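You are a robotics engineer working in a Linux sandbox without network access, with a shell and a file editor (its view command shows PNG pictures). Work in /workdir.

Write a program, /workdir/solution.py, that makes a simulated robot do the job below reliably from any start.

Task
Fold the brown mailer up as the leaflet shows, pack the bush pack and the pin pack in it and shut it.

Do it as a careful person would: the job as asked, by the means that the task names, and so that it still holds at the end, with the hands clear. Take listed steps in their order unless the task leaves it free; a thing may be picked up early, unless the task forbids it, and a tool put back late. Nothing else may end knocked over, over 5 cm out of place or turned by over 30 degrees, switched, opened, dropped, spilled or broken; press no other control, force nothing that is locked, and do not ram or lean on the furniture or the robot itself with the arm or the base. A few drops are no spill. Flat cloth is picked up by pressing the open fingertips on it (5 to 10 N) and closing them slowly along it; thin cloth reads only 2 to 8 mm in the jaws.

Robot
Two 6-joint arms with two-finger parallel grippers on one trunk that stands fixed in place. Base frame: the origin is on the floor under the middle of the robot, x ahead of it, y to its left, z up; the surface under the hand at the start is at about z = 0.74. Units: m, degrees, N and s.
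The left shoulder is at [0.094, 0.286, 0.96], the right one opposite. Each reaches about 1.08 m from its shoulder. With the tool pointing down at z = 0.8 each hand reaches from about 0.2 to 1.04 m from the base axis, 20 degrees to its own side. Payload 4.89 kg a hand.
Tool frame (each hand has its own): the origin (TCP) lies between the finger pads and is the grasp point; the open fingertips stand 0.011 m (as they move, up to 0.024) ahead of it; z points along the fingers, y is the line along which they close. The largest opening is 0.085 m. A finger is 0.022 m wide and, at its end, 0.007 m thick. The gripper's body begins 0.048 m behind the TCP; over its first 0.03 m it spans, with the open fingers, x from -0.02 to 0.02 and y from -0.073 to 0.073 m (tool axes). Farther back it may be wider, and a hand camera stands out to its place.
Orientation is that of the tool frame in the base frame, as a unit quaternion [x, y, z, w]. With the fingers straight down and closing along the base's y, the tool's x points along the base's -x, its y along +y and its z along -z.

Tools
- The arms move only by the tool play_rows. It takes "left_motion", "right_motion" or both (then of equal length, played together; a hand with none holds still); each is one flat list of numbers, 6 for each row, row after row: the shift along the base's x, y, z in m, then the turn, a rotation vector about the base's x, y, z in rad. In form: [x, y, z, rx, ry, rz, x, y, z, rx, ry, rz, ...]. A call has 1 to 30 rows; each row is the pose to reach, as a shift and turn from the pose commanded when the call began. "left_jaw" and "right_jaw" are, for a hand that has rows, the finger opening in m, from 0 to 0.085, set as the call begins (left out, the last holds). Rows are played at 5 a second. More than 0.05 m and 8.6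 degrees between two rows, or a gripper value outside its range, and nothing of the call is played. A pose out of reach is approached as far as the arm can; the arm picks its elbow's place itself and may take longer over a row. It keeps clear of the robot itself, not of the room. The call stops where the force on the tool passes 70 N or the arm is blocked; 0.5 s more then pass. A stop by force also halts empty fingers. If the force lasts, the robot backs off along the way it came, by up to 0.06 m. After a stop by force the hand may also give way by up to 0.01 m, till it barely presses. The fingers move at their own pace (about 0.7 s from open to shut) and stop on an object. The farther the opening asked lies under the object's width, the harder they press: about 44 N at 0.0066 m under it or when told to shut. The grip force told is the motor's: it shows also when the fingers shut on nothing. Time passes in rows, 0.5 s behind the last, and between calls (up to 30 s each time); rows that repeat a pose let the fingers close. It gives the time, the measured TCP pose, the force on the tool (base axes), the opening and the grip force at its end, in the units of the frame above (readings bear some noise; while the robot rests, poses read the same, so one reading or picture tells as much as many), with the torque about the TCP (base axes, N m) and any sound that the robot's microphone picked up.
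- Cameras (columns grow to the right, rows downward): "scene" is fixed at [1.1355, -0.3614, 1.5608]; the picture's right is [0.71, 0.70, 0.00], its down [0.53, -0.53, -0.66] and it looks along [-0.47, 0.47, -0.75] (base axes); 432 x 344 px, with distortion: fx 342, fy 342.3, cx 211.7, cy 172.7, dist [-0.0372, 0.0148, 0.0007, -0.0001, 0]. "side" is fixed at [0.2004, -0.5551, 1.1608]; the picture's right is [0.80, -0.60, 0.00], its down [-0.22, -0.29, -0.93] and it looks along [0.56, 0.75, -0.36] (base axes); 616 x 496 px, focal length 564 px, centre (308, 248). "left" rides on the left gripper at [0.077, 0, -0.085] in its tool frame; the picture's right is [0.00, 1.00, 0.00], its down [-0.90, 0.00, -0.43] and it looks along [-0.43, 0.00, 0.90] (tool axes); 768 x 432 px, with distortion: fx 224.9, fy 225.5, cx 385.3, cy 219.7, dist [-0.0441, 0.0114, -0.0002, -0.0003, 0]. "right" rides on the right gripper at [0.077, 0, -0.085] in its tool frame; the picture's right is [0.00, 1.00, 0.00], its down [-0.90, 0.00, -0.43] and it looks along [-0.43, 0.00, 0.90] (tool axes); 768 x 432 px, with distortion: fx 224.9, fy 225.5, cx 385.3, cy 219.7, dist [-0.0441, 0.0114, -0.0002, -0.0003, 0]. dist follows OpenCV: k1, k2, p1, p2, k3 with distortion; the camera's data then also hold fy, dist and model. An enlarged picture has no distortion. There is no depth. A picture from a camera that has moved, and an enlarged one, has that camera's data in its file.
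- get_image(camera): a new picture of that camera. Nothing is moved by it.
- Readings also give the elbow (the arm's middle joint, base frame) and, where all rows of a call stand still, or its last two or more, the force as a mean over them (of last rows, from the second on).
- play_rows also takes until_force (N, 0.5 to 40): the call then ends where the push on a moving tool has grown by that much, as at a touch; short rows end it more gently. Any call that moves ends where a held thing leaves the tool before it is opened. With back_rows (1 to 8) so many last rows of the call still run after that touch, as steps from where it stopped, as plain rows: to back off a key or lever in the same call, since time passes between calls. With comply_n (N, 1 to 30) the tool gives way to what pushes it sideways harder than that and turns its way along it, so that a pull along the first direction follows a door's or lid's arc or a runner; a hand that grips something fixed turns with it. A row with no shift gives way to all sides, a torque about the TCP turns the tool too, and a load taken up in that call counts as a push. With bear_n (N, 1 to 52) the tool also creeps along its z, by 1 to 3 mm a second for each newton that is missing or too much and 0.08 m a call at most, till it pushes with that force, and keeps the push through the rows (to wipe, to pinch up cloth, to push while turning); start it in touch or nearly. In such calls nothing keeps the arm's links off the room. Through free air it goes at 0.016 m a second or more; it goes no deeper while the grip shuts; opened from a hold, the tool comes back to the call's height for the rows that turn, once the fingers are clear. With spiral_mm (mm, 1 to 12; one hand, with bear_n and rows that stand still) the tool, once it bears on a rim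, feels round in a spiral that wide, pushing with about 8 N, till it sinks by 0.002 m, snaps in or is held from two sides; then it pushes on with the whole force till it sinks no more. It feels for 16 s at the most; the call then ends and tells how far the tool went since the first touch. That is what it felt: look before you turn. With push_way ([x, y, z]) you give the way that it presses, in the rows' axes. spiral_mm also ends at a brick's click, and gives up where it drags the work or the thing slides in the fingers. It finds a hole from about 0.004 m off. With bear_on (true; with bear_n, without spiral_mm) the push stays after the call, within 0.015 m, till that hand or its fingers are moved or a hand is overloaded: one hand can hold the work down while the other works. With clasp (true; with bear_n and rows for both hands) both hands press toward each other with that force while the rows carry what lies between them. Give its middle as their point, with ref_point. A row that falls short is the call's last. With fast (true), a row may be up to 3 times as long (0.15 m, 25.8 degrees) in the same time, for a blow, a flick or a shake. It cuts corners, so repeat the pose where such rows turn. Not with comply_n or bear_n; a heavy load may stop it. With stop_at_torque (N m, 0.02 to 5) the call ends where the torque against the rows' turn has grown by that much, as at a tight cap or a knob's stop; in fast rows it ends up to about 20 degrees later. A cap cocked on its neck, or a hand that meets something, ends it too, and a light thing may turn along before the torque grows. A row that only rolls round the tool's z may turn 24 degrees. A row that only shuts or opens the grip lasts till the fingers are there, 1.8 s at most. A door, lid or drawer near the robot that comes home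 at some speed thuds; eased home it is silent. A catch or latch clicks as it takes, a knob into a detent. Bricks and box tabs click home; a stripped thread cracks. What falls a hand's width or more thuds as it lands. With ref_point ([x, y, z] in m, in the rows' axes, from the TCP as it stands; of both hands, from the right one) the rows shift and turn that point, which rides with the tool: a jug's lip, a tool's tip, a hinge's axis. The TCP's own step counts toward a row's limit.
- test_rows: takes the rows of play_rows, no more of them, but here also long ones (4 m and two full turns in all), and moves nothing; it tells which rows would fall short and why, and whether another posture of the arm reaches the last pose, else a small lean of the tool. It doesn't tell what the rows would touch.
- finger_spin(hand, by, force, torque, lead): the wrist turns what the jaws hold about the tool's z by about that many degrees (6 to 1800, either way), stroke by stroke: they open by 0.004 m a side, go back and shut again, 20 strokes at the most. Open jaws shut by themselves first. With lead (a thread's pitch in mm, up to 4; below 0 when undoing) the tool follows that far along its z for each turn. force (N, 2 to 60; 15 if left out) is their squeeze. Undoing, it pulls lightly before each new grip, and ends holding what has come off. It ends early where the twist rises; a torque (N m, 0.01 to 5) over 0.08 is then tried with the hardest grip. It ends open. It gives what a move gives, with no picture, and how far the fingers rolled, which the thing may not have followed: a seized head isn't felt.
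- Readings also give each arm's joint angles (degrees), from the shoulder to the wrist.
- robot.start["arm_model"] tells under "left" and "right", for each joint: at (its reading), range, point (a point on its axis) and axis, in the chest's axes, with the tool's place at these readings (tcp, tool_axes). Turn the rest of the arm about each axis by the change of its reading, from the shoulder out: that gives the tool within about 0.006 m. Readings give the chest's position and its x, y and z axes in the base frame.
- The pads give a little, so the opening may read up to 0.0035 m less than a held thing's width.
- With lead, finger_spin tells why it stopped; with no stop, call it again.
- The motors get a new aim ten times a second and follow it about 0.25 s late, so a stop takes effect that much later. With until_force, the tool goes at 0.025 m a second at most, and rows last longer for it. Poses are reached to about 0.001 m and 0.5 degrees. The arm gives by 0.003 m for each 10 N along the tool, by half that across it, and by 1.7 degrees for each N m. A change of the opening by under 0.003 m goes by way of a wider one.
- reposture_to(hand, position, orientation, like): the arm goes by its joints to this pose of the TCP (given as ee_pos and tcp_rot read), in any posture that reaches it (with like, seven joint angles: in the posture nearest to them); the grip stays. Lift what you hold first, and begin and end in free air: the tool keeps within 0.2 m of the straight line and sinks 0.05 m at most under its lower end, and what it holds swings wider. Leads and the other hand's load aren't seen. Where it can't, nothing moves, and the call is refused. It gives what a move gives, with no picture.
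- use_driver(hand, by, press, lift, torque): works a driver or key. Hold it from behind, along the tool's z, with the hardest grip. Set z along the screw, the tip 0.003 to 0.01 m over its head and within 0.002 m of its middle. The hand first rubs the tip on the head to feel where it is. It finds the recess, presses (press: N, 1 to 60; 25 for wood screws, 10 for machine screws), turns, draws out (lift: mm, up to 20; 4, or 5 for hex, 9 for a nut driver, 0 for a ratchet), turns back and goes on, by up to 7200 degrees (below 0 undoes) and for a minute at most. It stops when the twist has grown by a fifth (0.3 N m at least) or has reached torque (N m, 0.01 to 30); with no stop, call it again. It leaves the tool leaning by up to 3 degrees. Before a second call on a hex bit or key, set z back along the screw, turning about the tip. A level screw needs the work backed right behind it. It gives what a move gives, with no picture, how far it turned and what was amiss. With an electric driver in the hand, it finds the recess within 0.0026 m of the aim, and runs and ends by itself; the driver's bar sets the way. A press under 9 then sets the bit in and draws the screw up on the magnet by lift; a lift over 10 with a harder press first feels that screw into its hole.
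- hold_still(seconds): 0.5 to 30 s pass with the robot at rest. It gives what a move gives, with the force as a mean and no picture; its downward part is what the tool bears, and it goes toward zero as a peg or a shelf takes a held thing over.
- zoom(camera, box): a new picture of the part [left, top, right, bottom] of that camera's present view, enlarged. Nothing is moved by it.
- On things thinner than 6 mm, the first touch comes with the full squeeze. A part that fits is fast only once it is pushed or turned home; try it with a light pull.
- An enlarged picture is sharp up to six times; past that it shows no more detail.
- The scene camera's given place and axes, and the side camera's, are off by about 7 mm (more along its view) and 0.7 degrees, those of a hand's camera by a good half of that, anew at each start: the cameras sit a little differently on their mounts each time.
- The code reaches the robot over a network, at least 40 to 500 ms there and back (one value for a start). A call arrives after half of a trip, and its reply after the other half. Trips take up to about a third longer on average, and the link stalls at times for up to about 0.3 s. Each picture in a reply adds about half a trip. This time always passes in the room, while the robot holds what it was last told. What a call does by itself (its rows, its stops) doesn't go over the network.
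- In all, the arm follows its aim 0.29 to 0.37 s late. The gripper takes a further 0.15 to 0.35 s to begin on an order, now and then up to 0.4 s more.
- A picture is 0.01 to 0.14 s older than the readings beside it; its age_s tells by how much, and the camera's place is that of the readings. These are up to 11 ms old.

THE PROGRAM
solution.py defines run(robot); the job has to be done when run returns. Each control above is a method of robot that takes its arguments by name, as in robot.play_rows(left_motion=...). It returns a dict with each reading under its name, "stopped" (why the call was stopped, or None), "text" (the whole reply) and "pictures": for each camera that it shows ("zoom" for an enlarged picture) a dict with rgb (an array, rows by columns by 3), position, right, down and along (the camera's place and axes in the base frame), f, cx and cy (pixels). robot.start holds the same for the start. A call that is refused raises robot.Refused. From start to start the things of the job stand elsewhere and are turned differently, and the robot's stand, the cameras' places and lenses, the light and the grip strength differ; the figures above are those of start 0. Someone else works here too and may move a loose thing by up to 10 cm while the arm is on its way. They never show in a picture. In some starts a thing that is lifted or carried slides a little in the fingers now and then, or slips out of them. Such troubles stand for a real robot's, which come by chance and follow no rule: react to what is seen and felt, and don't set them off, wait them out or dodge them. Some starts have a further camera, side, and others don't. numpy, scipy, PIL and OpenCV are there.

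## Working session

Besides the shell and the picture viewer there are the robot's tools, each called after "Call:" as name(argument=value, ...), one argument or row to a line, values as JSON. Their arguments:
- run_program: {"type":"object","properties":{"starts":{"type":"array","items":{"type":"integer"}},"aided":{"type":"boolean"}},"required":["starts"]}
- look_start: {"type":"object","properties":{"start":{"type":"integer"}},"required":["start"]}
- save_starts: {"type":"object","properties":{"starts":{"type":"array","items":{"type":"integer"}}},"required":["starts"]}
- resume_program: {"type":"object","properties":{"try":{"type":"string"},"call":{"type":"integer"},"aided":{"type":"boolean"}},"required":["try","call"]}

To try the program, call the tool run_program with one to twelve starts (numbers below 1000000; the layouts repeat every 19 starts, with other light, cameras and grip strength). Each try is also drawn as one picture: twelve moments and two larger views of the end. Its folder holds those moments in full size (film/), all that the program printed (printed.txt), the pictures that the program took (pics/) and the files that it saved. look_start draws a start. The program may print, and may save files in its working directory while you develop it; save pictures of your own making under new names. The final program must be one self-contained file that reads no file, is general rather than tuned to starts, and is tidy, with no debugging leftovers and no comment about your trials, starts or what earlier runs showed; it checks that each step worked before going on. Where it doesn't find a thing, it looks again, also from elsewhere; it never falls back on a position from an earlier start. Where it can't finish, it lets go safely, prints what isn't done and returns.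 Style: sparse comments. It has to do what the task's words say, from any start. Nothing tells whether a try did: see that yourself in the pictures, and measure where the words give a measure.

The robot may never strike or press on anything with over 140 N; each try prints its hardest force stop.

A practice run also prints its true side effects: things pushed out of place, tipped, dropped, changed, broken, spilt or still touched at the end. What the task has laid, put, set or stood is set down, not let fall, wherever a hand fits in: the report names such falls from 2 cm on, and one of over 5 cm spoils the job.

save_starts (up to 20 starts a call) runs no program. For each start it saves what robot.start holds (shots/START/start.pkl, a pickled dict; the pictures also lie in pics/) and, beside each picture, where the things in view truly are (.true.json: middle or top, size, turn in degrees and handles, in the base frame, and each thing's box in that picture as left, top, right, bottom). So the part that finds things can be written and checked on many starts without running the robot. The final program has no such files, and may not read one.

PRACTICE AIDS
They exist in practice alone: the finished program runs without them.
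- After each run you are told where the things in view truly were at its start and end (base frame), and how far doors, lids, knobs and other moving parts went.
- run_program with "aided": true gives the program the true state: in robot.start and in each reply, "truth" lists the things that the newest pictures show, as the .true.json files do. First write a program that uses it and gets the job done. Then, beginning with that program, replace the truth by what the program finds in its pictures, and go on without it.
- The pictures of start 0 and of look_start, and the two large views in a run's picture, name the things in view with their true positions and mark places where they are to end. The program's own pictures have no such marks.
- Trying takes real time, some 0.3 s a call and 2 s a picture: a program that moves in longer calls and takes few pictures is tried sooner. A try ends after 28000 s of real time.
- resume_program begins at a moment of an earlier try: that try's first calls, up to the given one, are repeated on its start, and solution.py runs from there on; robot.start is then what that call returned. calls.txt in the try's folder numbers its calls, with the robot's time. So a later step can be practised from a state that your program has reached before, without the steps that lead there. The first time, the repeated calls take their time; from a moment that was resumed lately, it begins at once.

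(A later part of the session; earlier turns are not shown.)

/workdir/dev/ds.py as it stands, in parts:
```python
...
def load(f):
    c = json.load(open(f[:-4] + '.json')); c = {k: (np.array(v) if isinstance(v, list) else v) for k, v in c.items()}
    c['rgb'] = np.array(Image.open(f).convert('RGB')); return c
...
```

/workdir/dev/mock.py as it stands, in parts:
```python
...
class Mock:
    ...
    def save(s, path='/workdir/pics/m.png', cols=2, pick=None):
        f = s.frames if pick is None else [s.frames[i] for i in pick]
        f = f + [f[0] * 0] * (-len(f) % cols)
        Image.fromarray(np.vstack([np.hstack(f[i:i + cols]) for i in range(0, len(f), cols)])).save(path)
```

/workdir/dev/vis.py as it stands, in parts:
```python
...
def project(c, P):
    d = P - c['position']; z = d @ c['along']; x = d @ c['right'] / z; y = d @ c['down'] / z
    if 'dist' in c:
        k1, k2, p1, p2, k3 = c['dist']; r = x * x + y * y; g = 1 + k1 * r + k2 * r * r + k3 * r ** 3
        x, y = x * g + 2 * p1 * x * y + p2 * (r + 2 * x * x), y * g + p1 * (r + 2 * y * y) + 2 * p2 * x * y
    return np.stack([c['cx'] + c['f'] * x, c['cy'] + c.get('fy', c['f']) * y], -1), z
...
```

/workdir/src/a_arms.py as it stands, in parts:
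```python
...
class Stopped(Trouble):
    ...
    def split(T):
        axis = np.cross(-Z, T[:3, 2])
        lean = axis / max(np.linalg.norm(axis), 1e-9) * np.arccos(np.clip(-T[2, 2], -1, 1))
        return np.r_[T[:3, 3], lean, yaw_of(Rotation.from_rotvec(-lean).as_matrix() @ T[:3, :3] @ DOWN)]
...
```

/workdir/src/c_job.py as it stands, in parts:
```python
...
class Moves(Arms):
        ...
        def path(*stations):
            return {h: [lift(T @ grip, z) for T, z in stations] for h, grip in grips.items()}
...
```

View /workdir/pics/ends041.png

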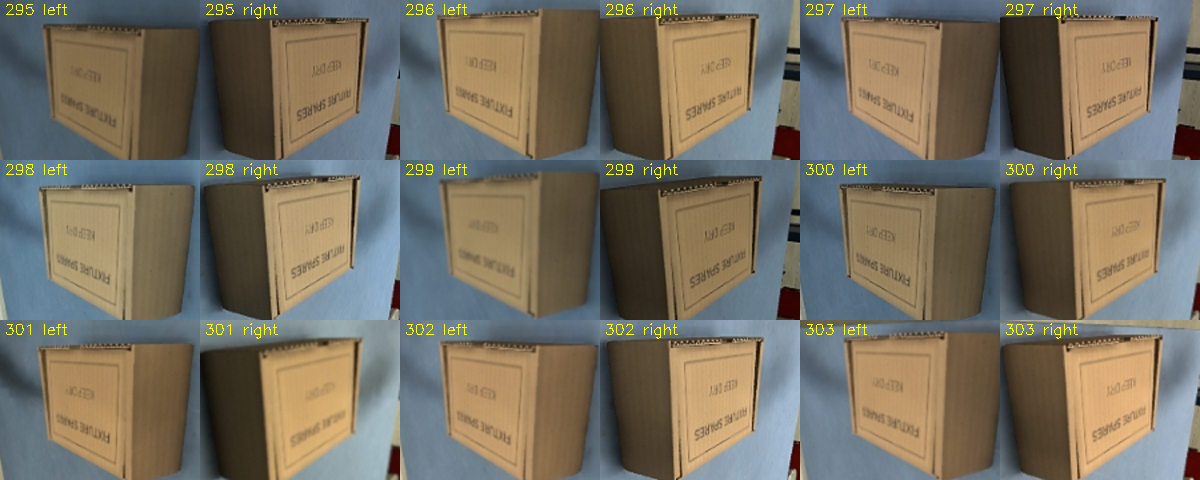

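Call:
run_program(
  starts=[48113,90217,137560,251904,333871,468025,570442,689318,794663,912750],
)

```text
start 48113: the program ran to its end; ended at 904 s after 350 calls; force stops 0; side effects: none; picture: runs/042_start48113/film.png
truly, at the start (base frame, m): brown mailer middle [0.735, 0.006, 0.741], turned 39.0 degrees; bush pack middle [0.863, 0.277, 0.748], turned 70.0 degrees; brown mailer inside top [0.732, 0.01, 0.743], turned 39.0 degrees; pin pack middle [0.708, -0.258, 0.748], turned -117.0 degrees; brown mailer tuck flap middle [0.589, 0.19, 0.741], turned to -0.0 degrees (shut 90.0, open 0.0); brown mailer right lid wing middle [0.712, 0.193, 0.741], turned to 0.0 degrees (shut 90.0, open 0.0); brown mailer lid middle [0.635, 0.131, 0.741], turned to -0.0 degrees (shut 90.0, open 0.0); brown mailer left inner wall middle [0.593, -0.107, 0.741], turned to -0.0 degrees (shut 90.0, open 0.0); brown mailer left front ear middle [0.7, -0.122, 0.741], turned to -0.0 degrees (shut 90.0, open 0.0); brown mailer left lid wing middle [0.559, 0.07, 0.741], turned to 0.0 degrees (shut 90.0, open 0.0); brown mailer right back ear middle [0.77, 0.135, 0.741], turned to 0.0 degrees (shut 90.0, open 0.0); brown mailer back wall middle [0.685, 0.07, 0.741], turned to -0.0 degrees (shut 90.0, open 0.0); brown mailer left wall top middle [0.618, -0.087, 0.741], turned to -0.0 degrees (shut 90.0, open 0.0); brown mailer left outer wall middle [0.643, -0.067, 0.741], turned to -0.0 degrees (shut 90.0, open 0.0); brown mailer left back ear middle [0.602, 0.001, 0.741], turned to 0.0 degrees (shut 90.0, open 0.0); brown mailer right outer wall middle [0.827, 0.08, 0.741], turned to -0.0 degrees (shut 90.0, open 0.0)
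truly, at the end (base frame, m): brown mailer middle [0.662, 0.081, 0.741], turned -89.0 degrees; bush pack middle [0.667, 0.08, 0.751], turned 1.0 degrees; brown mailer inside top [0.666, 0.081, 0.743], turned -89.0 degrees; pin pack middle [0.665, 0.08, 0.767], turned -89.0 degrees; brown mailer left wall top middle [0.661, 0.166, 0.799], turned to 91.2 degrees (shut 90.0, open 0.0); brown mailer left front ear middle [0.631, 0.165, 0.769], turned to 89.4 degrees (shut 90.0, open 0.0); brown mailer left outer wall middle [0.661, 0.169, 0.771], turned to 89.5 degrees (shut 90.0, open 0.0); brown mailer left inner wall middle [0.661, 0.162, 0.771], turned to 88.0 degrees (shut 90.0, open 0.0); brown mailer left lid wing middle [0.662, 0.156, 0.776], turned to 94.2 degrees (shut 90.0, open 0.0); brown mailer left back ear middle [0.689, 0.166, 0.769], turned to 89.5 degrees (shut 90.0, open 0.0); brown mailer lid middle [0.662, 0.081, 0.797], turned to 91.3 degrees (shut 90.0, open 0.0); brown mailer front wall middle [0.61, 0.08, 0.77], turned to 89.1 degrees (shut 90.0, open 0.0); brown mailer tuck flap middle [0.613, 0.08, 0.769], turned to 88.2 degrees (shut 90.0, open 0.0); brown mailer back wall middle [0.713, 0.081, 0.771], turned to 91.3 degrees (shut 90.0, open 0.0)
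truly, parts that move: brown mailer tuck flap turns from 90 (shut) to 0 (open) degrees: -0 at the start, -3.4 to 120.7 on the way, 88.2 at the end; brown mailer right lid wing turns from 90 (shut) to 0 (open) degrees: 0 at the start, 0 to 160.2 on the way, 92.9 at the end; brown mailer lid turns from 90 (shut) to 0 (open) degrees: -0 at the start, -41.1 to 91.3 on the way, 91.3 at the end; brown mailer left inner wall turns from 90 (shut) to 0 (open) degrees: -0 at the start, -0 to 109.3 on the way, 88 at the end; brown mailer left front ear turns from 90 (shut) to 0 (open) degrees: -0 at the start, -48.6 to 157.2 on the way, 89.4 at the end; brown mailer left lid wing turns from 90 (shut) to 0 (open) degrees: 0 at the start, 0 to 162.3 on the way, 94.2 at the end; brown mailer right back ear turns from 90 (shut) to 0 (open) degrees: 0 at the start, -44.3 to 154.3 on the way, 89.5 at the end; brown mailer back wall turns from 90 (shut) to 0 (open) degrees: -0 at the start, -0 to 152.3 on the way, 91.3 at the end

start 90217: the program ran to its end; ended at 749 s after 327 calls; force stops 0; side effects: none; picture: runs/042_start90217/film.png
truly, at the start (base frame, m): brown mailer middle [0.735, 0.006, 0.741], turned 39.0 degrees; bush pack middle [0.863, 0.277, 0.748], turned 70.0 degrees; brown mailer inside top [0.732, 0.01, 0.743], turned 39.0 degrees; pin pack middle [0.708, -0.258, 0.748], turned -117.0 degrees; brown mailer left front ear middle [0.7, -0.122, 0.741], turned to -0.0 degrees (shut 90.0, open 0.0); brown mailer left inner wall middle [0.593, -0.107, 0.741], turned to -0.0 degrees (shut 90.0, open 0.0); brown mailer tuck flap middle [0.589, 0.19, 0.741], turned to -0.0 degrees (shut 90.0, open 0.0); brown mailer left wall top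 middle [0.618, -0.087, 0.741], turned to -0.0 degrees (shut 90.0, open 0.0); brown mailer left outer wall middle [0.643, -0.067, 0.741], turned to -0.0 degrees (shut 90.0, open 0.0); brown mailer lid middle [0.635, 0.131, 0.741], turned to -0.0 degrees (shut 90.0, open 0.0); brown mailer right lid wing middle [0.712, 0.193, 0.741], turned to 0.0 degrees (shut 90.0, open 0.0); brown mailer left lid wing middle [0.559, 0.07, 0.741], turned to 0.0 degrees (shut 90.0, open 0.0); brown mailer front wall middle [0.785, -0.056, 0.741], turned to 0.0 degrees (shut 90.0, open 0.0); brown mailer left back ear middle [0.602, 0.001, 0.741], turned to 0.0 degrees (shut 90.0, open 0.0); brown mailer back wall middle [0.685, 0.07, 0.741], turned to -0.0 degrees (shut 90.0, open 0.0); brown mailer right back ear middle [0.77, 0.135, 0.741], turned to 0.0 degrees (shut 90.0, open 0.0)
truly, at the end (base frame, m): brown mailer middle [0.659, 0.079, 0.741], turned -90.0 degrees; bush pack middle [0.664, 0.08, 0.751], turned 0.0 degrees; brown mailer inside top [0.663, 0.079, 0.743], turned -90.0 degrees; pin pack middle [0.664, -0.166, 0.748], turned -96.0 degrees; brown mailer left lid wing middle [0.71, 0.154, 0.854], turned to 96.9 degrees (shut 90.0, open 0.0); brown mailer left wall top middle [0.659, 0.165, 0.8], turned to 83.1 degrees (shut 90.0, open 0.0); brown mailer left front ear middle [0.63, 0.165, 0.769], turned to 89.4 degrees (shut 90.0, open 0.0); brown mailer left outer wall middle [0.659, 0.168, 0.771], turned to 89.6 degrees (shut 90.0, open 0.0); brown mailer left inner wall middle [0.659, 0.161, 0.772], turned to 96.1 degrees (shut 90.0, open 0.0); brown mailer left back ear middle [0.687, 0.165, 0.769], turned to 89.5 degrees (shut 90.0, open 0.0); brown mailer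 tuck flap middle [0.736, 0.08, 0.912], turned to 56.8 degrees (shut 90.0, open 0.0); brown mailer lid middle [0.73, 0.08, 0.845], turned to -25.2 degrees (shut 90.0, open 0.0); brown mailer front wall middle [0.607, 0.079, 0.77], turned to 89.6 degrees (shut 90.0, open 0.0); brown mailer back wall middle [0.71, 0.08, 0.771], turned to 91.3 degrees (shut 90.0, open 0.0)
truly, parts that move: brown mailer left front ear turns from 90 (shut) to 0 (open) degrees: -0 at the start, -44.9 to 159.5 on the way, 89.4 at the end; brown mailer left inner wall turns from 90 (shut) to 0 (open) degrees: -0 at the start, -0 to 109.9 on the way, 96.1 at the end; brown mailer tuck flap turns from 90 (shut) to 0 (open) degrees: -0 at the start, -4.3 to 104 on the way, 56.8 at the end; brown mailer left wall top turns from 90 (shut) to 0 (open) degrees: -0 at the start, -0 to 99.1 on the way, 83.1 at the end; brown mailer left outer wall turns from 90 (shut) to 0 (open) degrees: -0 at the start, -1.6 to 90.5 on the way, 89.6 at the end; brown mailer lid turns from 90 (shut) to 0 (open) degrees: -0 at the start, -49.4 to 7.4 on the way, -25.2 at the end; brown mailer right lid wing turns from 90 (shut) to 0 (open) degrees: 0 at the start, 0 to 160.7 on the way, 92.8 at the end; brown mailer left lid wing turns from 90 (shut) to 0 (open) degrees: 0 at the start, 0 to 165.1 on the way, 96.9 at the end
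Not done: packing it, shutting it (the pin pack was not found).

start 137560: the program ran to its end; ended at 815 s after 354 calls; force stops 0; side effects: none; picture: runs/042_start137560/film.png
truly, at the start (base frame, m): brown mailer middle [0.783, 0.286, 0.741], turned -179.0 degrees; bush pack middle [0.693, 0.479, 0.748], turned 139.0 degrees; brown mailer inside top [0.783, 0.282, 0.743], turned -179.0 degrees; pin pack middle [0.756, -0.219, 0.748], turned 145.0 degrees; brown mailer right lid wing middle [0.689, 0.124, 0.741], turned to 0.0 degrees (shut 90.0, open 0.0); brown mailer tuck flap middle [0.789, 0.051, 0.741], turned to -0.0 degrees (shut 90.0, open 0.0); brown mailer lid middle [0.787, 0.126, 0.741], turned to -0.0 degrees (shut 90.0, open 0.0); brown mailer right back ear middle [0.678, 0.204, 0.741], turned to 0.0 degrees (shut 90.0, open 0.0)
truly, at the end (base frame, m): brown mailer middle [0.665, 0.082, 0.741], turned -95.0 degrees; bush pack middle [0.669, 0.08, 0.751], turned 175.0 degrees; brown mailer inside top [0.669, 0.082, 0.743], turned -95.0 degrees; pin pack middle [0.67, 0.081, 0.767], turned 85.0 degrees; brown mailer left lid wing middle [0.685, 0.156, 0.829], turned to 93.6 degrees (shut 90.0, open 0.0); brown mailer left wall top middle [0.673, 0.167, 0.8], turned to 89.4 degrees (shut 90.0, open 0.0); brown mailer left front ear middle [0.645, 0.169, 0.769], turned to 89.4 degrees (shut 90.0, open 0.0); brown mailer tuck flap middle [0.643, 0.084, 0.878], turned to 65.1 degrees (shut 90.0, open 0.0); brown mailer left outer wall middle [0.673, 0.17, 0.771], turned to 89.5 degrees (shut 90.0, open 0.0); brown mailer left inner wall middle [0.673, 0.163, 0.771], turned to 89.9 degrees (shut 90.0,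 open 0.0); brown mailer left back ear middle [0.705, 0.164, 0.772], turned to 89.4 degrees (shut 90.0, open 0.0); brown mailer lid middle [0.696, 0.079, 0.841], turned to 40.5 degrees (shut 90.0, open 0.0); brown mailer front wall middle [0.615, 0.087, 0.77], turned to 91.3 degrees (shut 90.0, open 0.0); brown mailer back wall middle [0.72, 0.077, 0.77], turned to 83.3 degrees (shut 90.0, open 0.0)
truly, parts that move: brown mailer right lid wing turns from 90 (shut) to 0 (open) degrees: 0 at the start, 0 to 160.6 on the way, 92.5 at the end; brown mailer tuck flap turns from 90 (shut) to 0 (open) degrees: -0 at the start, -4.7 to 118.9 on the way, 65.1 at the end; brown mailer lid turns from 90 (shut) to 0 (open) degrees: -0 at the start, -40.4 to 86.8 on the way, 40.5 at the end; brown mailer right back ear turns from 90 (shut) to 0 (open) degrees: 0 at the start, -58.1 to 151.4 on the way, 89.4 at the end; brown mailer right outer wall turns from 90 (shut) to 0 (open) degrees: -0 at the start, -0 to 90.4 on the way, 89.5 at the end; brown mailer right wall top turns from 90 (shut) to 0 (open) degrees: -0 at the start, -0.1 to 99.4 on the way, 89.4 at the end; brown mailer right front ear turns from 90 (shut) to 0 (open) degrees: -0 at the start, -44.5 to 155.5 on the way, 89.4 at the end; brown mailer right inner wall turns from 90 (shut) to 0 (open) degrees: -0 at the start, -0.1 to 108.8 on the way, 89.9 at the end
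Not done: shutting it (could not shut the lid).

start 251904: the program ran to its end; ended at 870 s after 401 calls; force stops 0; side effects: none; picture: runs/042_start251904/film.png
truly, at the start (base frame, m): brown mailer middle [0.786, 0.031, 0.741], turned -118.0 degrees; bush pack middle [0.66, 0.268, 0.748], turned -89.0 degrees; brown mailer inside top [0.789, 0.029, 0.743], turned -118.0 degrees; pin pack middle [0.802, -0.314, 0.748], turned -54.0 degrees; brown mailer right inner wall middle [0.7, -0.129, 0.741], turned to -0.0 degrees (shut 90.0, open 0.0); brown mailer right wall top middle [0.715, -0.101, 0.741], turned to -0.0 degrees (shut 90.0, open 0.0); brown mailer left front ear middle [0.767, 0.163, 0.741], turned to -0.0 degrees (shut 90.0, open 0.0); brown mailer right outer wall middle [0.73, -0.073, 0.741], turned to -0.0 degrees (shut 90.0, open 0.0); brown mailer right front ear middle [0.665, -0.027, 0.741], turned to -0.0 degrees (shut 90.0, open 0.0); brown mailer front wall middle [0.715, 0.069, 0.741], turned to 0.0 degrees (shut 90.0, open 0.0); brown mailer right back ear middle [0.805, -0.101, 0.741], turned to 0.0 degrees (shut 90.0, open 0.0); brown mailer left outer wall middle [0.841, 0.134, 0.741], turned to -0.0 degrees (shut 90.0, open 0.0); brown mailer left wall top middle [0.856, 0.163, 0.741], turned to -0.0 degrees (shut 90.0, open 0.0); brown mailer left inner wall middle [0.871, 0.191, 0.741], turned to -0.0 degrees (shut 90.0, open 0.0); brown mailer right lid wing middle [0.88, -0.131, 0.741], turned to 0.0 degrees (shut 90.0, open 0.0)
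truly, at the end (base frame, m): brown mailer middle [0.71, 0.077, 0.741], turned -89.0 degrees; bush pack middle [0.713, 0.076, 0.751], turned -179.0 degrees; brown mailer inside top [0.714, 0.077, 0.743], turned -89.0 degrees; pin pack middle [0.713, 0.074, 0.767], turned -88.0 degrees; brown mailer left wall top middle [0.708, 0.162, 0.799], turned to 92.0 degrees (shut 90.0, open 0.0); brown mailer left front ear middle [0.678, 0.161, 0.769], turned to 89.4 degrees (shut 90.0, open 0.0); brown mailer left outer wall middle [0.707, 0.165, 0.771], turned to 89.5 degrees (shut 90.0, open 0.0); brown mailer left inner wall middle [0.708, 0.158, 0.771], turned to 87.3 degrees (shut 90.0, open 0.0); brown mailer left lid wing middle [0.709, 0.151, 0.776], turned to 96.5 degrees (shut 90.0, open 0.0); brown mailer left back ear middle [0.736, 0.163, 0.769], turned to 89.5 degrees (shut 90.0, open 0.0); brown mailer lid middle [0.71, 0.077, 0.797], turned to 91.3 degrees (shut 90.0, open 0.0); brown mailer front wall middle [0.658, 0.076, 0.77], turned to 89.1 degrees (shut 90.0, open 0.0); brown mailer tuck flap middle [0.661, 0.076, 0.769], turned to 88.2 degrees (shut 90.0, open 0.0)
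truly, parts that move: brown mailer right inner wall turns from 90 (shut) to 0 (open) degrees: -0 at the start, -0 to 108.9 on the way, 89.2 at the end; brown mailer right wall top turns from 90 (shut) to 0 (open) degrees: -0 at the start, -0.1 to 99.1 on the way, 90 at the end; brown mailer left front ear turns from 90 (shut) to 0 (open) degrees: -0 at the start, -33.2 to 152.5 on the way, 89.4 at the end; brown mailer right outer wall turns from 90 (shut) to 0 (open) degrees: -0 at the start, -0 to 90.4 on the way, 89.5 at the end; brown mailer right front ear turns from 90 (shut) to 0 (open) degrees: -0 at the start, -33.2 to 155.6 on the way, 89.4 at the end; brown mailer front wall turns from 90 (shut) to 0 (open) degrees: 0 at the start, 0 to 149.9 on the way, 89.1 at the end; brown mailer right back ear turns from 90 (shut) to 0 (open) degrees: 0 at the start, -50.7 to 151.4 on the way, 89.5 at the end; brown mailer left outer wall turns from 90 (shut) to 0 (open) degrees: -0 at the start, -1.4 to 90.4 on the way, 89.5 at the end

start 333871: the program ran to its end; ended at 766 s after 323 calls; force stops 0; side effects: none; picture: runs/042_start333871/film.png
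truly, at the start (base frame, m): brown mailer middle [0.713, 0.04, 0.741], turned -105.0 degrees; bush pack middle [0.731, 0.39, 0.748], turned -113.0 degrees; brown mailer inside top [0.716, 0.039, 0.743], turned -105.0 degrees; pin pack middle [0.693, -0.322, 0.748], turned -40.0 degrees; brown mailer right inner wall middle [0.667, -0.135, 0.741], turned to -0.0 degrees (shut 90.0, open 0.0); brown mailer right wall top middle [0.675, -0.105, 0.741], turned to -0.0 degrees (shut 90.0, open 0.0); brown mailer right front ear middle [0.609, -0.044, 0.741], turned to -0.0 degrees (shut 90.0, open 0.0); brown mailer right outer wall middle [0.683, -0.074, 0.741], turned to -0.0 degrees (shut 90.0, open 0.0); brown mailer left inner wall middle [0.759, 0.215, 0.741], turned to -0.0 degrees (shut 90.0, open 0.0); brown mailer left front ear middle [0.663, 0.164, 0.741], turned to -0.0 degrees (shut 90.0, open 0.0); brown mailer left wall top middle [0.751, 0.185, 0.741], turned to -0.0 degrees (shut 90.0, open 0.0); brown mailer right back ear middle [0.762, -0.084, 0.741], turned to 0.0 degrees (shut 90.0, open 0.0); brown mailer left outer wall middle [0.742, 0.154, 0.741], turned to -0.0 degrees (shut 90.0, open 0.0); brown mailer front wall middle [0.635, 0.06, 0.741], turned to 0.0 degrees (shut 90.0, open 0.0); brown mailer right lid wing middle [0.842, -0.096, 0.741], turned to 0.0 degrees (shut 90.0, open 0.0); brown mailer left back ear middle [0.816, 0.124, 0.741], turned to 0.0 degrees (shut 90.0, open 0.0)
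truly, at the end (base frame, m): brown mailer middle [0.707, 0.081, 0.741], turned -90.0 degrees; bush pack middle [0.712, 0.081, 0.751], turned -179.0 degrees; brown mailer inside top [0.711, 0.081, 0.743], turned -90.0 degrees; pin pack middle [0.708, 0.081, 0.767], turned -90.0 degrees; brown mailer left wall top middle [0.707, 0.166, 0.799], turned to 92.4 degrees (shut 90.0, open 0.0); brown mailer left front ear middle [0.679, 0.166, 0.769], turned to 89.5 degrees (shut 90.0, open 0.0); brown mailer left outer wall middle [0.707, 0.17, 0.771], turned to 89.5 degrees (shut 90.0, open 0.0); brown mailer left inner wall middle [0.707, 0.162, 0.771], turned to 86.8 degrees (shut 90.0, open 0.0); brown mailer left lid wing middle [0.71, 0.157, 0.776], turned to 93.4 degrees (shut 90.0, open 0.0); brown mailer left back ear middle [0.736, 0.166, 0.769], turned to 89.4 degrees (shut 90.0, open 0.0); brown mailer front wall middle [0.656, 0.081, 0.77], turned to 91.3 degrees (shut 90.0, open 0.0); brown mailer lid middle [0.709, 0.081, 0.797], turned to 93.4 degrees (shut 90.0, open 0.0); brown mailer tuck flap middle [0.659, 0.081, 0.769], turned to 86.0 degrees (shut 90.0, open 0.0)
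truly, parts that move: brown mailer right inner wall turns from 90 (shut) to 0 (open) degrees: -0 at the start, -0 to 108.9 on the way, 87.4 at the end; brown mailer right wall top turns from 90 (shut) to 0 (open) degrees: -0 at the start, -0.1 to 99.3 on the way, 91.9 at the end; brown mailer right front ear turns from 90 (shut) to 0 (open) degrees: -0 at the start, -51.6 to 156 on the way, 89.5 at the end; brown mailer right outer wall turns from 90 (shut) to 0 (open) degrees: -0 at the start, -0 to 90.4 on the way, 89.5 at the end; brown mailer left inner wall turns from 90 (shut) to 0 (open) degrees: -0 at the start, -0 to 109.6 on the way, 86.8 at the end; brown mailer left front ear turns from 90 (shut) to 0 (open) degrees: -0 at the start, -51.6 to 158.8 on the way, 89.5 at the end; brown mailer left wall top turns from 90 (shut) to 0 (open) degrees: -0 at the start, -0 to 99 on the way, 92.4 at the end; brown mailer right back ear turns from 90 (shut) to 0 (open) degrees: 0 at the start, -63.1 to 151.7 on the way, 89.4 at the end

start 468025: the program ran to its end; ended at 844 s after 368 calls; force stops 0; side effects: none; picture: runs/042_start468025/film.png
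truly, at the start (base frame, m): brown mailer middle [0.775, -0.006, 0.741], turned -136.0 degrees; bush pack middle [0.715, 0.271, 0.748], turned -121.0 degrees; brown mailer inside top [0.778, -0.009, 0.743], turned -136.0 degrees; pin pack middle [0.652, -0.246, 0.748], turned 97.0 degrees; brown mailer right inner wall middle [0.644, -0.131, 0.741], turned to 0.0 degrees (shut 90.0, open 0.0); brown mailer right wall top middle [0.667, -0.11, 0.741], turned to -0.0 degrees (shut 90.0, open 0.0); brown mailer right back ear middle [0.753, -0.137, 0.741], turned to 0.0 degrees (shut 90.0, open 0.0); brown mailer right lid wing middle [0.815, -0.189, 0.741], turned to 0.0 degrees (shut 90.0, open 0.0); brown mailer right outer wall middle [0.69, -0.087, 0.741], turned to -0.0 degrees (shut 90.0, open 0.0); brown mailer right front ear middle [0.643, -0.023, 0.741], turned to -0.0 degrees (shut 90.0, open 0.0); brown mailer back wall middle [0.831, -0.064, 0.741], turned to -0.0 degrees (shut 90.0, open 0.0); brown mailer lid middle [0.886, -0.121, 0.741], turned to -0.0 degrees (shut 90.0, open 0.0); brown mailer front wall middle [0.72, 0.052, 0.741], turned to 0.0 degrees (shut 90.0, open 0.0); brown mailer tuck flap middle [0.938, -0.175, 0.741], turned to -0.0 degrees (shut 90.0, open 0.0); brown mailer left front ear middle [0.798, 0.126, 0.741], turned to -0.0 degrees (shut 90.0, open 0.0)
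truly, at the end (base frame, m): brown mailer middle [0.71, 0.08, 0.741], turned -90.0 degrees; bush pack middle [0.715, 0.079, 0.751], turned -180.0 degrees; brown mailer inside top [0.714, 0.08, 0.743], turned -90.0 degrees; pin pack middle [0.711, 0.079, 0.767], turned 90.0 degrees; brown mailer left wall top middle [0.71, 0.166, 0.8], turned to 89.7 degrees (shut 90.0, open 0.0); brown mailer left front ear middle [0.681, 0.165, 0.769], turned to 89.4 degrees (shut 90.0, open 0.0); brown mailer left outer wall middle [0.71, 0.169, 0.771], turned to 89.5 degrees (shut 90.0, open 0.0); brown mailer left inner wall middle [0.71, 0.162, 0.771], turned to 89.6 degrees (shut 90.0, open 0.0); brown mailer left lid wing middle [0.711, 0.156, 0.777], turned to 93.1 degrees (shut 90.0, open 0.0); brown mailer left back ear middle [0.739, 0.165, 0.769], turned to 89.5 degrees (shut 90.0, open 0.0); brown mailer front wall middle [0.658, 0.08, 0.77], turned to 89.1 degrees (shut 90.0, open 0.0); brown mailer lid middle [0.711, 0.08, 0.798], turned to 90.9 degrees (shut 90.0, open 0.0); brown mailer tuck flap middle [0.661, 0.08, 0.77], turned to 88.6 degrees (shut 90.0, open 0.0)
truly, parts that move: brown mailer right inner wall turns from 90 (shut) to 0 (open) degrees: 0 at the start, 0 to 109.5 on the way, 88 at the end; brown mailer right wall top turns from 90 (shut) to 0 (open) degrees: -0 at the start, -0.2 to 99.3 on the way, 91.3 at the end; brown mailer right back ear turns from 90 (shut) to 0 (open) degrees: 0 at the start, -56.6 to 151.2 on the way, 89.5 at the end; brown mailer right lid wing turns from 90 (shut) to 0 (open) degrees: 0 at the start, 0 to 163.4 on the way, 94.4 at the end; brown mailer right outer wall turns from 90 (shut) to 0 (open) degrees: -0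 at the start, -0 to 90.4 on the way, 89.5 at the end; brown mailer right front ear turns from 90 (shut) to 0 (open) degrees: -0 at the start, -42 to 155.2 on the way, 89.4 at the end; brown mailer back wall turns from 90 (shut) to 0 (open) degrees: -0 at the start, -0 to 155.9 on the way, 91.3 at the end; brown mailer lid turns from 90 (shut) to 0 (open) degrees: -0 at the start, -39.5 to 90.9 on the way, 90.9 at the end

start 570442: the program ran to its end; ended at 780 s after 348 calls; force stops 0; side effects: none; picture: runs/042_start570442/film.png
truly, at the start (base frame, m): brown mailer middle [0.735, 0.006, 0.741], turned 39.0 degrees; bush pack middle [0.863, 0.277, 0.748], turned 70.0 degrees; brown mailer inside top [0.732, 0.01, 0.743], turned 39.0 degrees; pin pack middle [0.708, -0.258, 0.748], turned -117.0 degrees; brown mailer left front ear middle [0.7, -0.122, 0.741], turned to -0.0 degrees (shut 90.0, open 0.0); brown mailer left inner wall middle [0.593, -0.107, 0.741], turned to -0.0 degrees (shut 90.0, open 0.0); brown mailer left wall top middle [0.618, -0.087, 0.741], turned to -0.0 degrees (shut 90.0, open 0.0); brown mailer left outer wall middle [0.643, -0.067, 0.741], turned to -0.0 degrees (shut 90.0, open 0.0); brown mailer front wall middle [0.785, -0.056, 0.741], turned to 0.0 degrees (shut 90.0, open 0.0); brown mailer right lid wing middle [0.712, 0.193, 0.741], turned to 0.0 degrees (shut 90.0, open 0.0); brown mailer tuck flap middle [0.589, 0.19, 0.741], turned to -0.0 degrees (shut 90.0, open 0.0); brown mailer left back ear middle [0.602, 0.001, 0.741], turned to 0.0 degrees (shut 90.0, open 0.0); brown mailer lid middle [0.635, 0.131, 0.741], turned to -0.0 degrees (shut 90.0, open 0.0); brown mailer right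 back ear middle [0.77, 0.135, 0.741], turned to 0.0 degrees (shut 90.0, open 0.0); brown mailer right front ear middle [0.868, 0.012, 0.741], turned to -0.0 degrees (shut 90.0, open 0.0); brown mailer back wall middle [0.685, 0.07, 0.741], turned to -0.0 degrees (shut 90.0, open 0.0)
truly, at the end (base frame, m): brown mailer middle [0.659, 0.081, 0.741], turned -90.0 degrees; bush pack middle [0.663, 0.081, 0.751], turned 0.0 degrees; brown mailer inside top [0.663, 0.081, 0.743], turned -90.0 degrees; pin pack middle [0.66, 0.082, 0.767], turned -90.0 degrees; brown mailer left wall top middle [0.659, 0.166, 0.799], turned to 92.8 degrees (shut 90.0, open 0.0); brown mailer left front ear middle [0.629, 0.166, 0.769], turned to 89.4 degrees (shut 90.0, open 0.0); brown mailer left outer wall middle [0.659, 0.169, 0.771], turned to 89.5 degrees (shut 90.0, open 0.0); brown mailer left inner wall middle [0.659, 0.162, 0.771], turned to 86.4 degrees (shut 90.0, open 0.0); brown mailer left lid wing middle [0.66, 0.157, 0.776], turned to 92.1 degrees (shut 90.0, open 0.0); brown mailer left back ear middle [0.687, 0.166, 0.769], turned to 89.5 degrees (shut 90.0, open 0.0); brown mailer lid middle [0.659, 0.081, 0.797], turned to 91.4 degrees (shut 90.0, open 0.0); brown mailer front wall middle [0.607, 0.081, 0.77], turned to 89.1 degrees (shut 90.0, open 0.0); brown mailer tuck flap middle [0.61, 0.081, 0.769], turned to 88.2 degrees (shut 90.0, open 0.0); brown mailer back wall middle [0.71, 0.081, 0.771], turned to 91.3 degrees (shut 90.0, open 0.0)
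truly, parts that move: brown mailer left front ear turns from 90 (shut) to 0 (open) degrees: -0 at the start, -42.7 to 157.5 on the way, 89.4 at the end; brown mailer left inner wall turns from 90 (shut) to 0 (open) degrees: -0 at the start, -0 to 109.4 on the way, 86.4 at the end; brown mailer left wall top turns from 90 (shut) to 0 (open) degrees: -0 at the start, -0 to 99.1 on the way, 92.8 at the end; brown mailer left outer wall turns from 90 (shut) to 0 (open) degrees: -0 at the start, -1.4 to 90.4 on the way, 89.5 at the end; brown mailer front wall turns from 90 (shut) to 0 (open) degrees: 0 at the start, 0 to 152.3 on the way, 89.1 at the end; brown mailer right lid wing turns from 90 (shut) to 0 (open) degrees: 0 at the start, 0 to 159.3 on the way, 91.7 at the end; brown mailer tuck flap turns from 90 (shut) to 0 (open) degrees: -0 at the start, -3.9 to 118.2 on the way, 88.2 at the end; brown mailer left back ear turns from 90 (shut) to 0 (open) degrees: 0 at the start, -46.7 to 149.4 on the way, 89.5 at the end

start 689318: the program ran to its end; ended at 799 s after 345 calls; force stops 0; side effects: none; picture: runs/042_start689318/film.png
truly, at the start (base frame, m): brown mailer middle [0.775, -0.006, 0.741], turned -136.0 degrees; bush pack middle [0.715, 0.271, 0.748], turned -121.0 degrees; brown mailer inside top [0.778, -0.009, 0.743], turned -136.0 degrees; pin pack middle [0.652, -0.246, 0.748], turned 97.0 degrees; brown mailer right back ear middle [0.753, -0.137, 0.741], turned to 0.0 degrees (shut 90.0, open 0.0); brown mailer right inner wall middle [0.644, -0.131, 0.741], turned to 0.0 degrees (shut 90.0, open 0.0); brown mailer right wall top middle [0.667, -0.11, 0.741], turned to -0.0 degrees (shut 90.0, open 0.0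); brown mailer right lid wing middle [0.815, -0.189, 0.741], turned to 0.0 degrees (shut 90.0, open 0.0); brown mailer right outer wall middle [0.69, -0.087, 0.741], turned to -0.0 degrees (shut 90.0, open 0.0); brown mailer right front ear middle [0.643, -0.023, 0.741], turned to -0.0 degrees (shut 90.0, open 0.0); brown mailer back wall middle [0.831, -0.064, 0.741], turned to -0.0 degrees (shut 90.0, open 0.0); brown mailer lid middle [0.886, -0.121, 0.741], turned to -0.0 degrees (shut 90.0, open 0.0); brown mailer tuck flap middle [0.938, -0.175, 0.741], turned to -0.0 degrees (shut 90.0, open 0.0); brown mailer front wall middle [0.72, 0.052, 0.741], turned to 0.0 degrees (shut 90.0, open 0.0); brown mailer left front ear middle [0.798, 0.126, 0.741], turned to -0.0 degrees (shut 90.0, open 0.0); brown mailer left lid wing middle [0.957, -0.053, 0.741], turned to 0.0 degrees (shut 90.0, open 0.0)
truly, at the end (base frame, m): brown mailer middle [0.705, 0.084, 0.741], turned -87.0 degrees; bush pack middle [0.711, 0.084, 0.751], turned -177.0 degrees; brown mailer inside top [0.709, 0.084, 0.743], turned -87.0 degrees; pin pack middle [0.707, 0.083, 0.767], turned 93.0 degrees; brown mailer left wall top middle [0.701, 0.169, 0.799], turned to 91.3 degrees (shut 90.0, open 0.0); brown mailer left front ear middle [0.672, 0.168, 0.769], turned to 89.4 degrees (shut 90.0, open 0.0); brown mailer left outer wall middle [0.701, 0.172, 0.771], turned to 89.5 degrees (shut 90.0, open 0.0); brown mailer left inner wall middle [0.702, 0.165, 0.771], turned to 88.0 degrees (shut 90.0, open 0.0); brown mailer left lid wing middle [0.704, 0.16, 0.776], turned to 93.7 degrees (shut 90.0, open 0.0); brown mailer left back ear middle [0.73, 0.17, 0.769], turned to 89.4 degrees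 (shut 90.0, open 0.0); brown mailer lid middle [0.707, 0.084, 0.797], turned to 92.1 degrees (shut 90.0, open 0.0); brown mailer front wall middle [0.654, 0.081, 0.77], turned to 89.9 degrees (shut 90.0, open 0.0); brown mailer tuck flap middle [0.657, 0.082, 0.769], turned to 87.4 degrees (shut 90.0, open 0.0)
truly, parts that move: brown mailer right back ear turns from 90 (shut) to 0 (open) degrees: 0 at the start, -46.5 to 152.1 on the way, 89.4 at the end; brown mailer right inner wall turns from 90 (shut) to 0 (open) degrees: 0 at the start, 0 to 110.3 on the way, 90.9 at the end; brown mailer right wall top turns from 90 (shut) to 0 (open) degrees: -0 at the start, -0.1 to 99.1 on the way, 88.4 at the end; brown mailer right lid wing turns from 90 (shut) to 0 (open) degrees: 0 at the start, 0 to 160.2 on the way, 92.4 at the end; brown mailer right outer wall turns from 90 (shut) to 0 (open) degrees: -0 at the start, -0 to 90.4 on the way, 89.5 at the end; brown mailer right front ear turns from 90 (shut) to 0 (open) degrees: -0 at the start, -44.4 to 157 on the way, 89.4 at the end; brown mailer back wall turns from 90 (shut) to 0 (open) degrees: -0 at the start, -0 to 152.9 on the way, 90.5 at the end; brown mailer lid turns from 90 (shut) to 0 (open) degrees: -0 at the start, -40.1 to 92.1 on the way, 92.1 at the end

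start 794663: the program ran to its end; ended at 836 s after 329 calls; force stops 0; side effects: none; picture: runs/042_start794663/film.png
truly, at the start (base frame, m): brown mailer middle [0.767, 0.016, 0.741], turned -83.0 degrees; bush pack middle [0.794, 0.414, 0.748], turned -69.0 degrees; brown mailer inside top [0.771, 0.017, 0.743], turned -83.0 degrees; pin pack middle [0.796, -0.234, 0.748], turned 164.0 degrees; brown mailer right front ear middle [0.702, -0.1, 0.741], turned to -0.0 degrees (shut 90.0, open 0.0); brown mailer right inner wall middle [0.79, -0.163, 0.741], turned to -0.0 degrees (shut 90.0, open 0.0); brown mailer right wall top middle [0.786, -0.132, 0.741], turned to -0.0 degrees (shut 90.0, open 0.0); brown mailer right outer wall middle [0.782, -0.1, 0.741], turned to -0.0 degrees (shut 90.0, open 0.0); brown mailer left inner wall middle [0.743, 0.196, 0.741], turned to -0.0 degrees (shut 90.0, open 0.0); brown mailer front wall middle [0.687, 0.006, 0.741], turned to 0.0 degrees (shut 90.0, open 0.0); brown mailer left front ear middle [0.674, 0.113, 0.741], turned to -0.0 degrees (shut 90.0, open 0.0); brown mailer left wall top middle [0.747, 0.165, 0.741], turned to -0.0 degrees (shut 90.0, open 0.0); brown mailer left outer wall middle [0.751, 0.133, 0.741], turned to -0.0 degrees (shut 90.0, open 0.0); brown mailer right back ear middle [0.859, -0.08, 0.741], turned to 0.0 degrees (shut 90.0, open 0.0); brown mailer left back ear middle [0.831, 0.133, 0.741], turned to 0.0 degrees (shut 90.0, open 0.0); brown mailer back wall middle [0.847, 0.027, 0.741], turned to -0.0 degrees (shut 90.0, open 0.0)
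truly, at the end (base frame, m): brown mailer middle [0.758, 0.081, 0.741], turned -89.0 degrees; bush pack middle [0.759, 0.08, 0.751], turned 1.0 degrees; brown mailer inside top [0.762, 0.081, 0.743], turned -89.0 degrees; pin pack middle [0.759, 0.08, 0.767], turned 91.0 degrees; brown mailer left wall top middle [0.756, 0.166, 0.799], turned to 93.6 degrees (shut 90.0, open 0.0); brown mailer left front ear middle [0.727, 0.165, 0.769], turned to 89.4 degrees (shut 90.0, open 0.0); brown mailer left outer wall middle [0.756, 0.169, 0.771], turned to 89.5 degrees (shut 90.0, open 0.0); brown mailer left inner wall middle [0.756, 0.162, 0.771], turned to 85.7 degrees (shut 90.0, open 0.0); brown mailer left lid wing middle [0.758, 0.157, 0.776], turned to 93.2 degrees (shut 90.0, open 0.0); brown mailer left back ear middle [0.785, 0.167, 0.769], turned to 89.5 degrees (shut 90.0, open 0.0); brown mailer front wall middle [0.706, 0.08, 0.77], turned to 89.6 degrees (shut 90.0, open 0.0); brown mailer tuck flap middle [0.709, 0.08, 0.769], turned to 87.7 degrees (shut 90.0, open 0.0); brown mailer lid middle [0.758, 0.081, 0.797], turned to 91.8 degrees (shut 90.0, open 0.0)
truly, parts that move: brown mailer right front ear turns from 90 (shut) to 0 (open) degrees: -0 at the start, -42.1 to 156.4 on the way, 89.4 at the end; brown mailer right inner wall turns from 90 (shut) to 0 (open) degrees: -0 at the start, -0 to 108.3 on the way, 87.2 at the end; brown mailer right wall top turns from 90 (shut) to 0 (open) degrees: -0 at the start, -0 to 99.3 on the way, 92.1 at the end; brown mailer right outer wall turns from 90 (shut) to 0 (open) degrees: -0 at the start, -0 to 90.4 on the way, 89.5 at the end; brown mailer left inner wall turns from 90 (shut) to 0 (open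) degrees: -0 at the start, -0 to 108.9 on the way, 85.7 at the end; brown mailer front wall turns from 90 (shut) to 0 (open) degrees: 0 at the start, 0 to 152.1 on the way, 89.6 at the end; brown mailer left front ear turns from 90 (shut) to 0 (open) degrees: -0 at the start, -42.1 to 154.8 on the way, 89.4 at the end; brown mailer left wall top turns from 90 (shut) to 0 (open) degrees: -0 at the start, -0 to 99.4 on the way, 93.6 at the end

start 912750: the program ran to its end; ended at 793 s after 327 calls; force stops 0; side effects: none; picture: runs/042_start912750/film.png
truly, at the start (base frame, m): brown mailer middle [0.802, 0.097, 0.741], turned -5.0 degrees; bush pack middle [0.652, 0.462, 0.748], turned 94.0 degrees; brown mailer inside top [0.802, 0.101, 0.743], turned -5.0 degrees; pin pack middle [0.692, -0.061, 0.748], turned 148.0 degrees; brown mailer left front ear middle [0.687, 0.028, 0.741], turned to -0.0 degrees (shut 90.0, open 0.0); brown mailer left lid wing middle [0.719, 0.265, 0.741], turned to 0.0 degrees (shut 90.0, open 0.0); brown mailer left inner wall middle [0.621, 0.114, 0.741], turned to -0.0 degrees (shut 90.0, open 0.0); brown mailer left wall top middle [0.652, 0.111, 0.741], turned to -0.0 degrees (shut 90.0, open 0.0); brown mailer left back ear middle [0.702, 0.185, 0.741], turned to 0.0 degrees (shut 90.0, open 0.0); brown mailer left outer wall middle [0.685, 0.108, 0.741], turned to -0.0 degrees (shut 90.0, open 0.0); brown mailer front wall middle [0.794, 0.017, 0.741], turned to 0.0 degrees (shut 90.0, open 0.0); brown mailer tuck flap middle [0.824, 0.33, 0.741], turned to -0.0 degrees (shut 90.0, open 0.0); brown mailer lid middle [0.817, 0.256, 0.741], turned to -0.0 degrees (shut 90.0, open 0.0); brown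 mailer back wall middle [0.809, 0.177, 0.741], turned to -0.0 degrees (shut 90.0, open 0.0)
truly, at the end (base frame, m): brown mailer middle [0.657, 0.08, 0.741], turned -90.0 degrees; bush pack middle [0.659, 0.079, 0.751], turned -180.0 degrees; brown mailer inside top [0.661, 0.08, 0.743], turned -90.0 degrees; pin pack middle [0.657, 0.079, 0.767], turned 89.0 degrees; brown mailer left wall top middle [0.657, 0.165, 0.799], turned to 93.1 degrees (shut 90.0, open 0.0); brown mailer left front ear middle [0.628, 0.165, 0.769], turned to 89.4 degrees (shut 90.0, open 0.0); brown mailer left outer wall middle [0.657, 0.169, 0.771], turned to 89.5 degrees (shut 90.0, open 0.0); brown mailer left inner wall middle [0.657, 0.162, 0.771], turned to 86.2 degrees (shut 90.0, open 0.0); brown mailer left lid wing middle [0.658, 0.156, 0.776], turned to 93.9 degrees (shut 90.0, open 0.0); brown mailer left back ear middle [0.685, 0.165, 0.769], turned to 89.5 degrees (shut 90.0, open 0.0); brown mailer lid middle [0.658, 0.08, 0.797], turned to 91.3 degrees (shut 90.0, open 0.0); brown mailer front wall middle [0.605, 0.08, 0.77], turned to 89.1 degrees (shut 90.0, open 0.0); brown mailer tuck flap middle [0.608, 0.08, 0.769], turned to 88.2 degrees (shut 90.0, open 0.0); brown mailer back wall middle [0.708, 0.08, 0.771], turned to 91.3 degrees (shut 90.0, open 0.0)
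truly, parts that move: brown mailer left front ear turns from 90 (shut) to 0 (open) degrees: -0 at the start, -28.2 to 157.8 on the way, 89.4 at the end; brown mailer left lid wing turns from 90 (shut) to 0 (open) degrees: 0 at the start, 0 to 162.3 on the way, 93.9 at the end; brown mailer left inner wall turns from 90 (shut) to 0 (open) degrees: -0 at the start, -0 to 108.6 on the way, 86.2 at the end; brown mailer left wall top turns from 90 (shut) to 0 (open) degrees: -0 at the start, -0 to 99.2 on the way, 93.1 at the end; brown mailer left back ear turns from 90 (shut) to 0 (open) degrees: 0 at the start, -47.9 to 152.2 on the way, 89.5 at the end; brown mailer left outer wall turns from 90 (shut) to 0 (open) degrees: -0 at the start, -1.6 to 90.4 on the way, 89.5 at the end; brown mailer front wall turns from 90 (shut) to 0 (open) degrees: 0 at the start, 0 to 148.7 on the way, 89.1 at the end; brown mailer tuck flap turns from 90 (shut) to 0 (open) degrees: -0 at the start, -3.8 to 116.6 on the way, 88.2 at the end
```

```bash
cd /workdir; cp solution.py dev/final_042.py; ls runs/042_start90217/pics/*.png | tail -12; tail -42 runs/042_start90217/calls.txt | awk '{printf "%s:%s:%s ", $1,$2,substr($4,1,4)}'; python3 dev/vis.py 3 500 $(ls runs/042_start90217/pics/*.png | tail -9)
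```

```text
runs/042_start90217/pics/337_right.png
runs/042_start90217/pics/339_right.png
runs/042_start90217/pics/349_left.png
runs/042_start90217/pics/350_right.png
runs/042_start90217/pics/352_left.png
runs/042_start90217/pics/353_right.png
runs/042_start90217/pics/356_right.png
runs/042_start90217/pics/359_right.png
runs/042_start90217/pics/362_right.png
runs/042_start90217/pics/365_right.png
runs/042_start90217/pics/368_left.png
runs/042_start90217/pics/372_left.png
286:686.9:get_ 287:687.1:get_ 288:690.1:play 289:693.5:play 290:693.6:get_ 291:696.8:play 292:696.9:get_ 293:698.7:play 294:700.5:play 295:702.7:play 296:704.1:play 297:707.2:play 298:708.4:play 299:710.2:play 300:714.0:play 301:714.1:get_ 302:714.4:get_ 303:716.7:play 304:716.8:get_ 305:717.0:get_ 306:719.9:play 307:723.3:play 308:723.4:get_ 309:724.7:play 310:726.7:play 311:726.9:get_ 312:728.2:play 313:730.0:play 314:730.2:get_ 315:731.5:play 316:734.1:play 317:734.2:get_ 318:736.5:play 319:738.9:play 320:739.1:get_ 321:740.4:play 322:743.0:play 323:743.1:get_ 324:744.8:play 325:746.6:play 326:748.0:play 327:749.0:play 
```

View /workdir/pics/s.png

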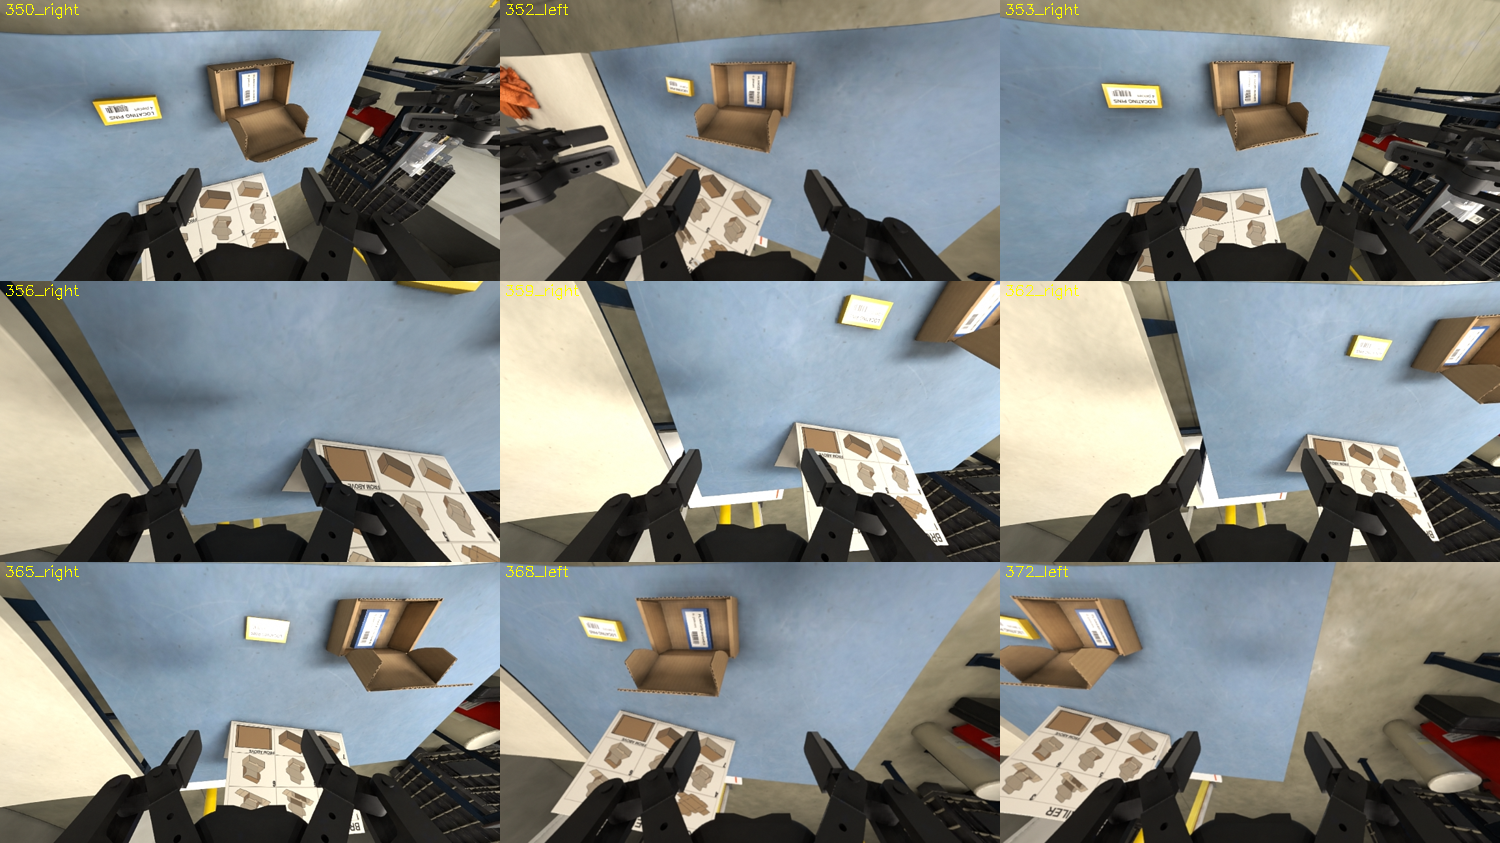

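```bash
cd /workdir; ls runs/042_start137560/film; tail -62 runs/042_start137560/calls.txt | awk '{printf "%s:%s:%s ", $1,$2,substr($4,1,4)}'; python3 - <<'E'
import glob, numpy as np, cv2, sys
from PIL import Image
sys.path.insert(0,'dev'); import vis
tiles=[]
for f in sorted(glob.glob('runs/042_start137560/pics/*.png'))[-10:]:
    c=vis.load(f)
    uv,_=vis.project(c,np.array([.67,.08,.8])); u,v=uv.astype(int)
    a=np.pad(c['rgb'],((120,120),(120,120),(0,0)))[v+20:v+220,u+20:u+220]
    a=cv2.resize(a,(300,300),interpolation=cv2.INTER_CUBIC); cv2.putText(a,f.split('/')[-1],(4,14),0,.5,(255,255,0),1); tiles.append(a)
Image.fromarray(np.vstack([np.hstack(tiles[i:i+5]) for i in range(0,10,5)])).save('pics/s.png')
E
```

```text
00_0s.png
01_31s.png
02_69s.png
03_97s.png
04_143s.png
05_184s.png
06_267s.png
07_340s.png
08_476s.png
09_595s.png
10_774s.png
11_815s.png
293:683.7:play 294:687.0:play 295:687.1:get_ 296:689.6:play 297:689.7:get_ 298:691.5:play 299:693.2:play 300:695.4:play 301:696.8:play 302:700.0:play 303:703.8:play 304:706.6:play 305:708.6:play 306:710.2:play 307:711.9:play 308:715.5:play 309:715.6:get_ 310:715.8:get_ 311:718.4:play 312:720.4:play 313:721.7:play 314:724.0:play 315:727.3:play 316:731.1:play 317:735.2:play 318:737.1:play 319:737.2:get_ 320:741.5:play 321:745.7:play 322:747.2:play 323:749.2:play 324:750.8:play 325:754.8:play 326:756.3:play 327:761.5:play 328:763.8:play 329:766.2:play 330:767.6:play 331:769.8:play 332:771.2:play 333:772.7:play 334:774.3:play 335:777.9:play 336:779.7:play 337:781.9:play 338:784.6:play 339:786.4:play 340:788.8:play 341:792.2:play 342:794.0:play 343:796.3:play 344:800.3:play 345:800.4:get_ 346:800.6:get_ 347:802.8:play 348:804.2:play 349:805.9:play 350:808.3:play 351:809.7:play 352:811.1:play 353:812.9:play 354:815.3:play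 Traceback (most recent call last):
  File "<stdin>", line 9, in <module>
cv2.error: OpenCV(4.12.0) /io/opencv/modules/imgproc/src/resize.cpp:4208: error: (-215:Assertion failed) !ssize.empty() in function 'resize'
```

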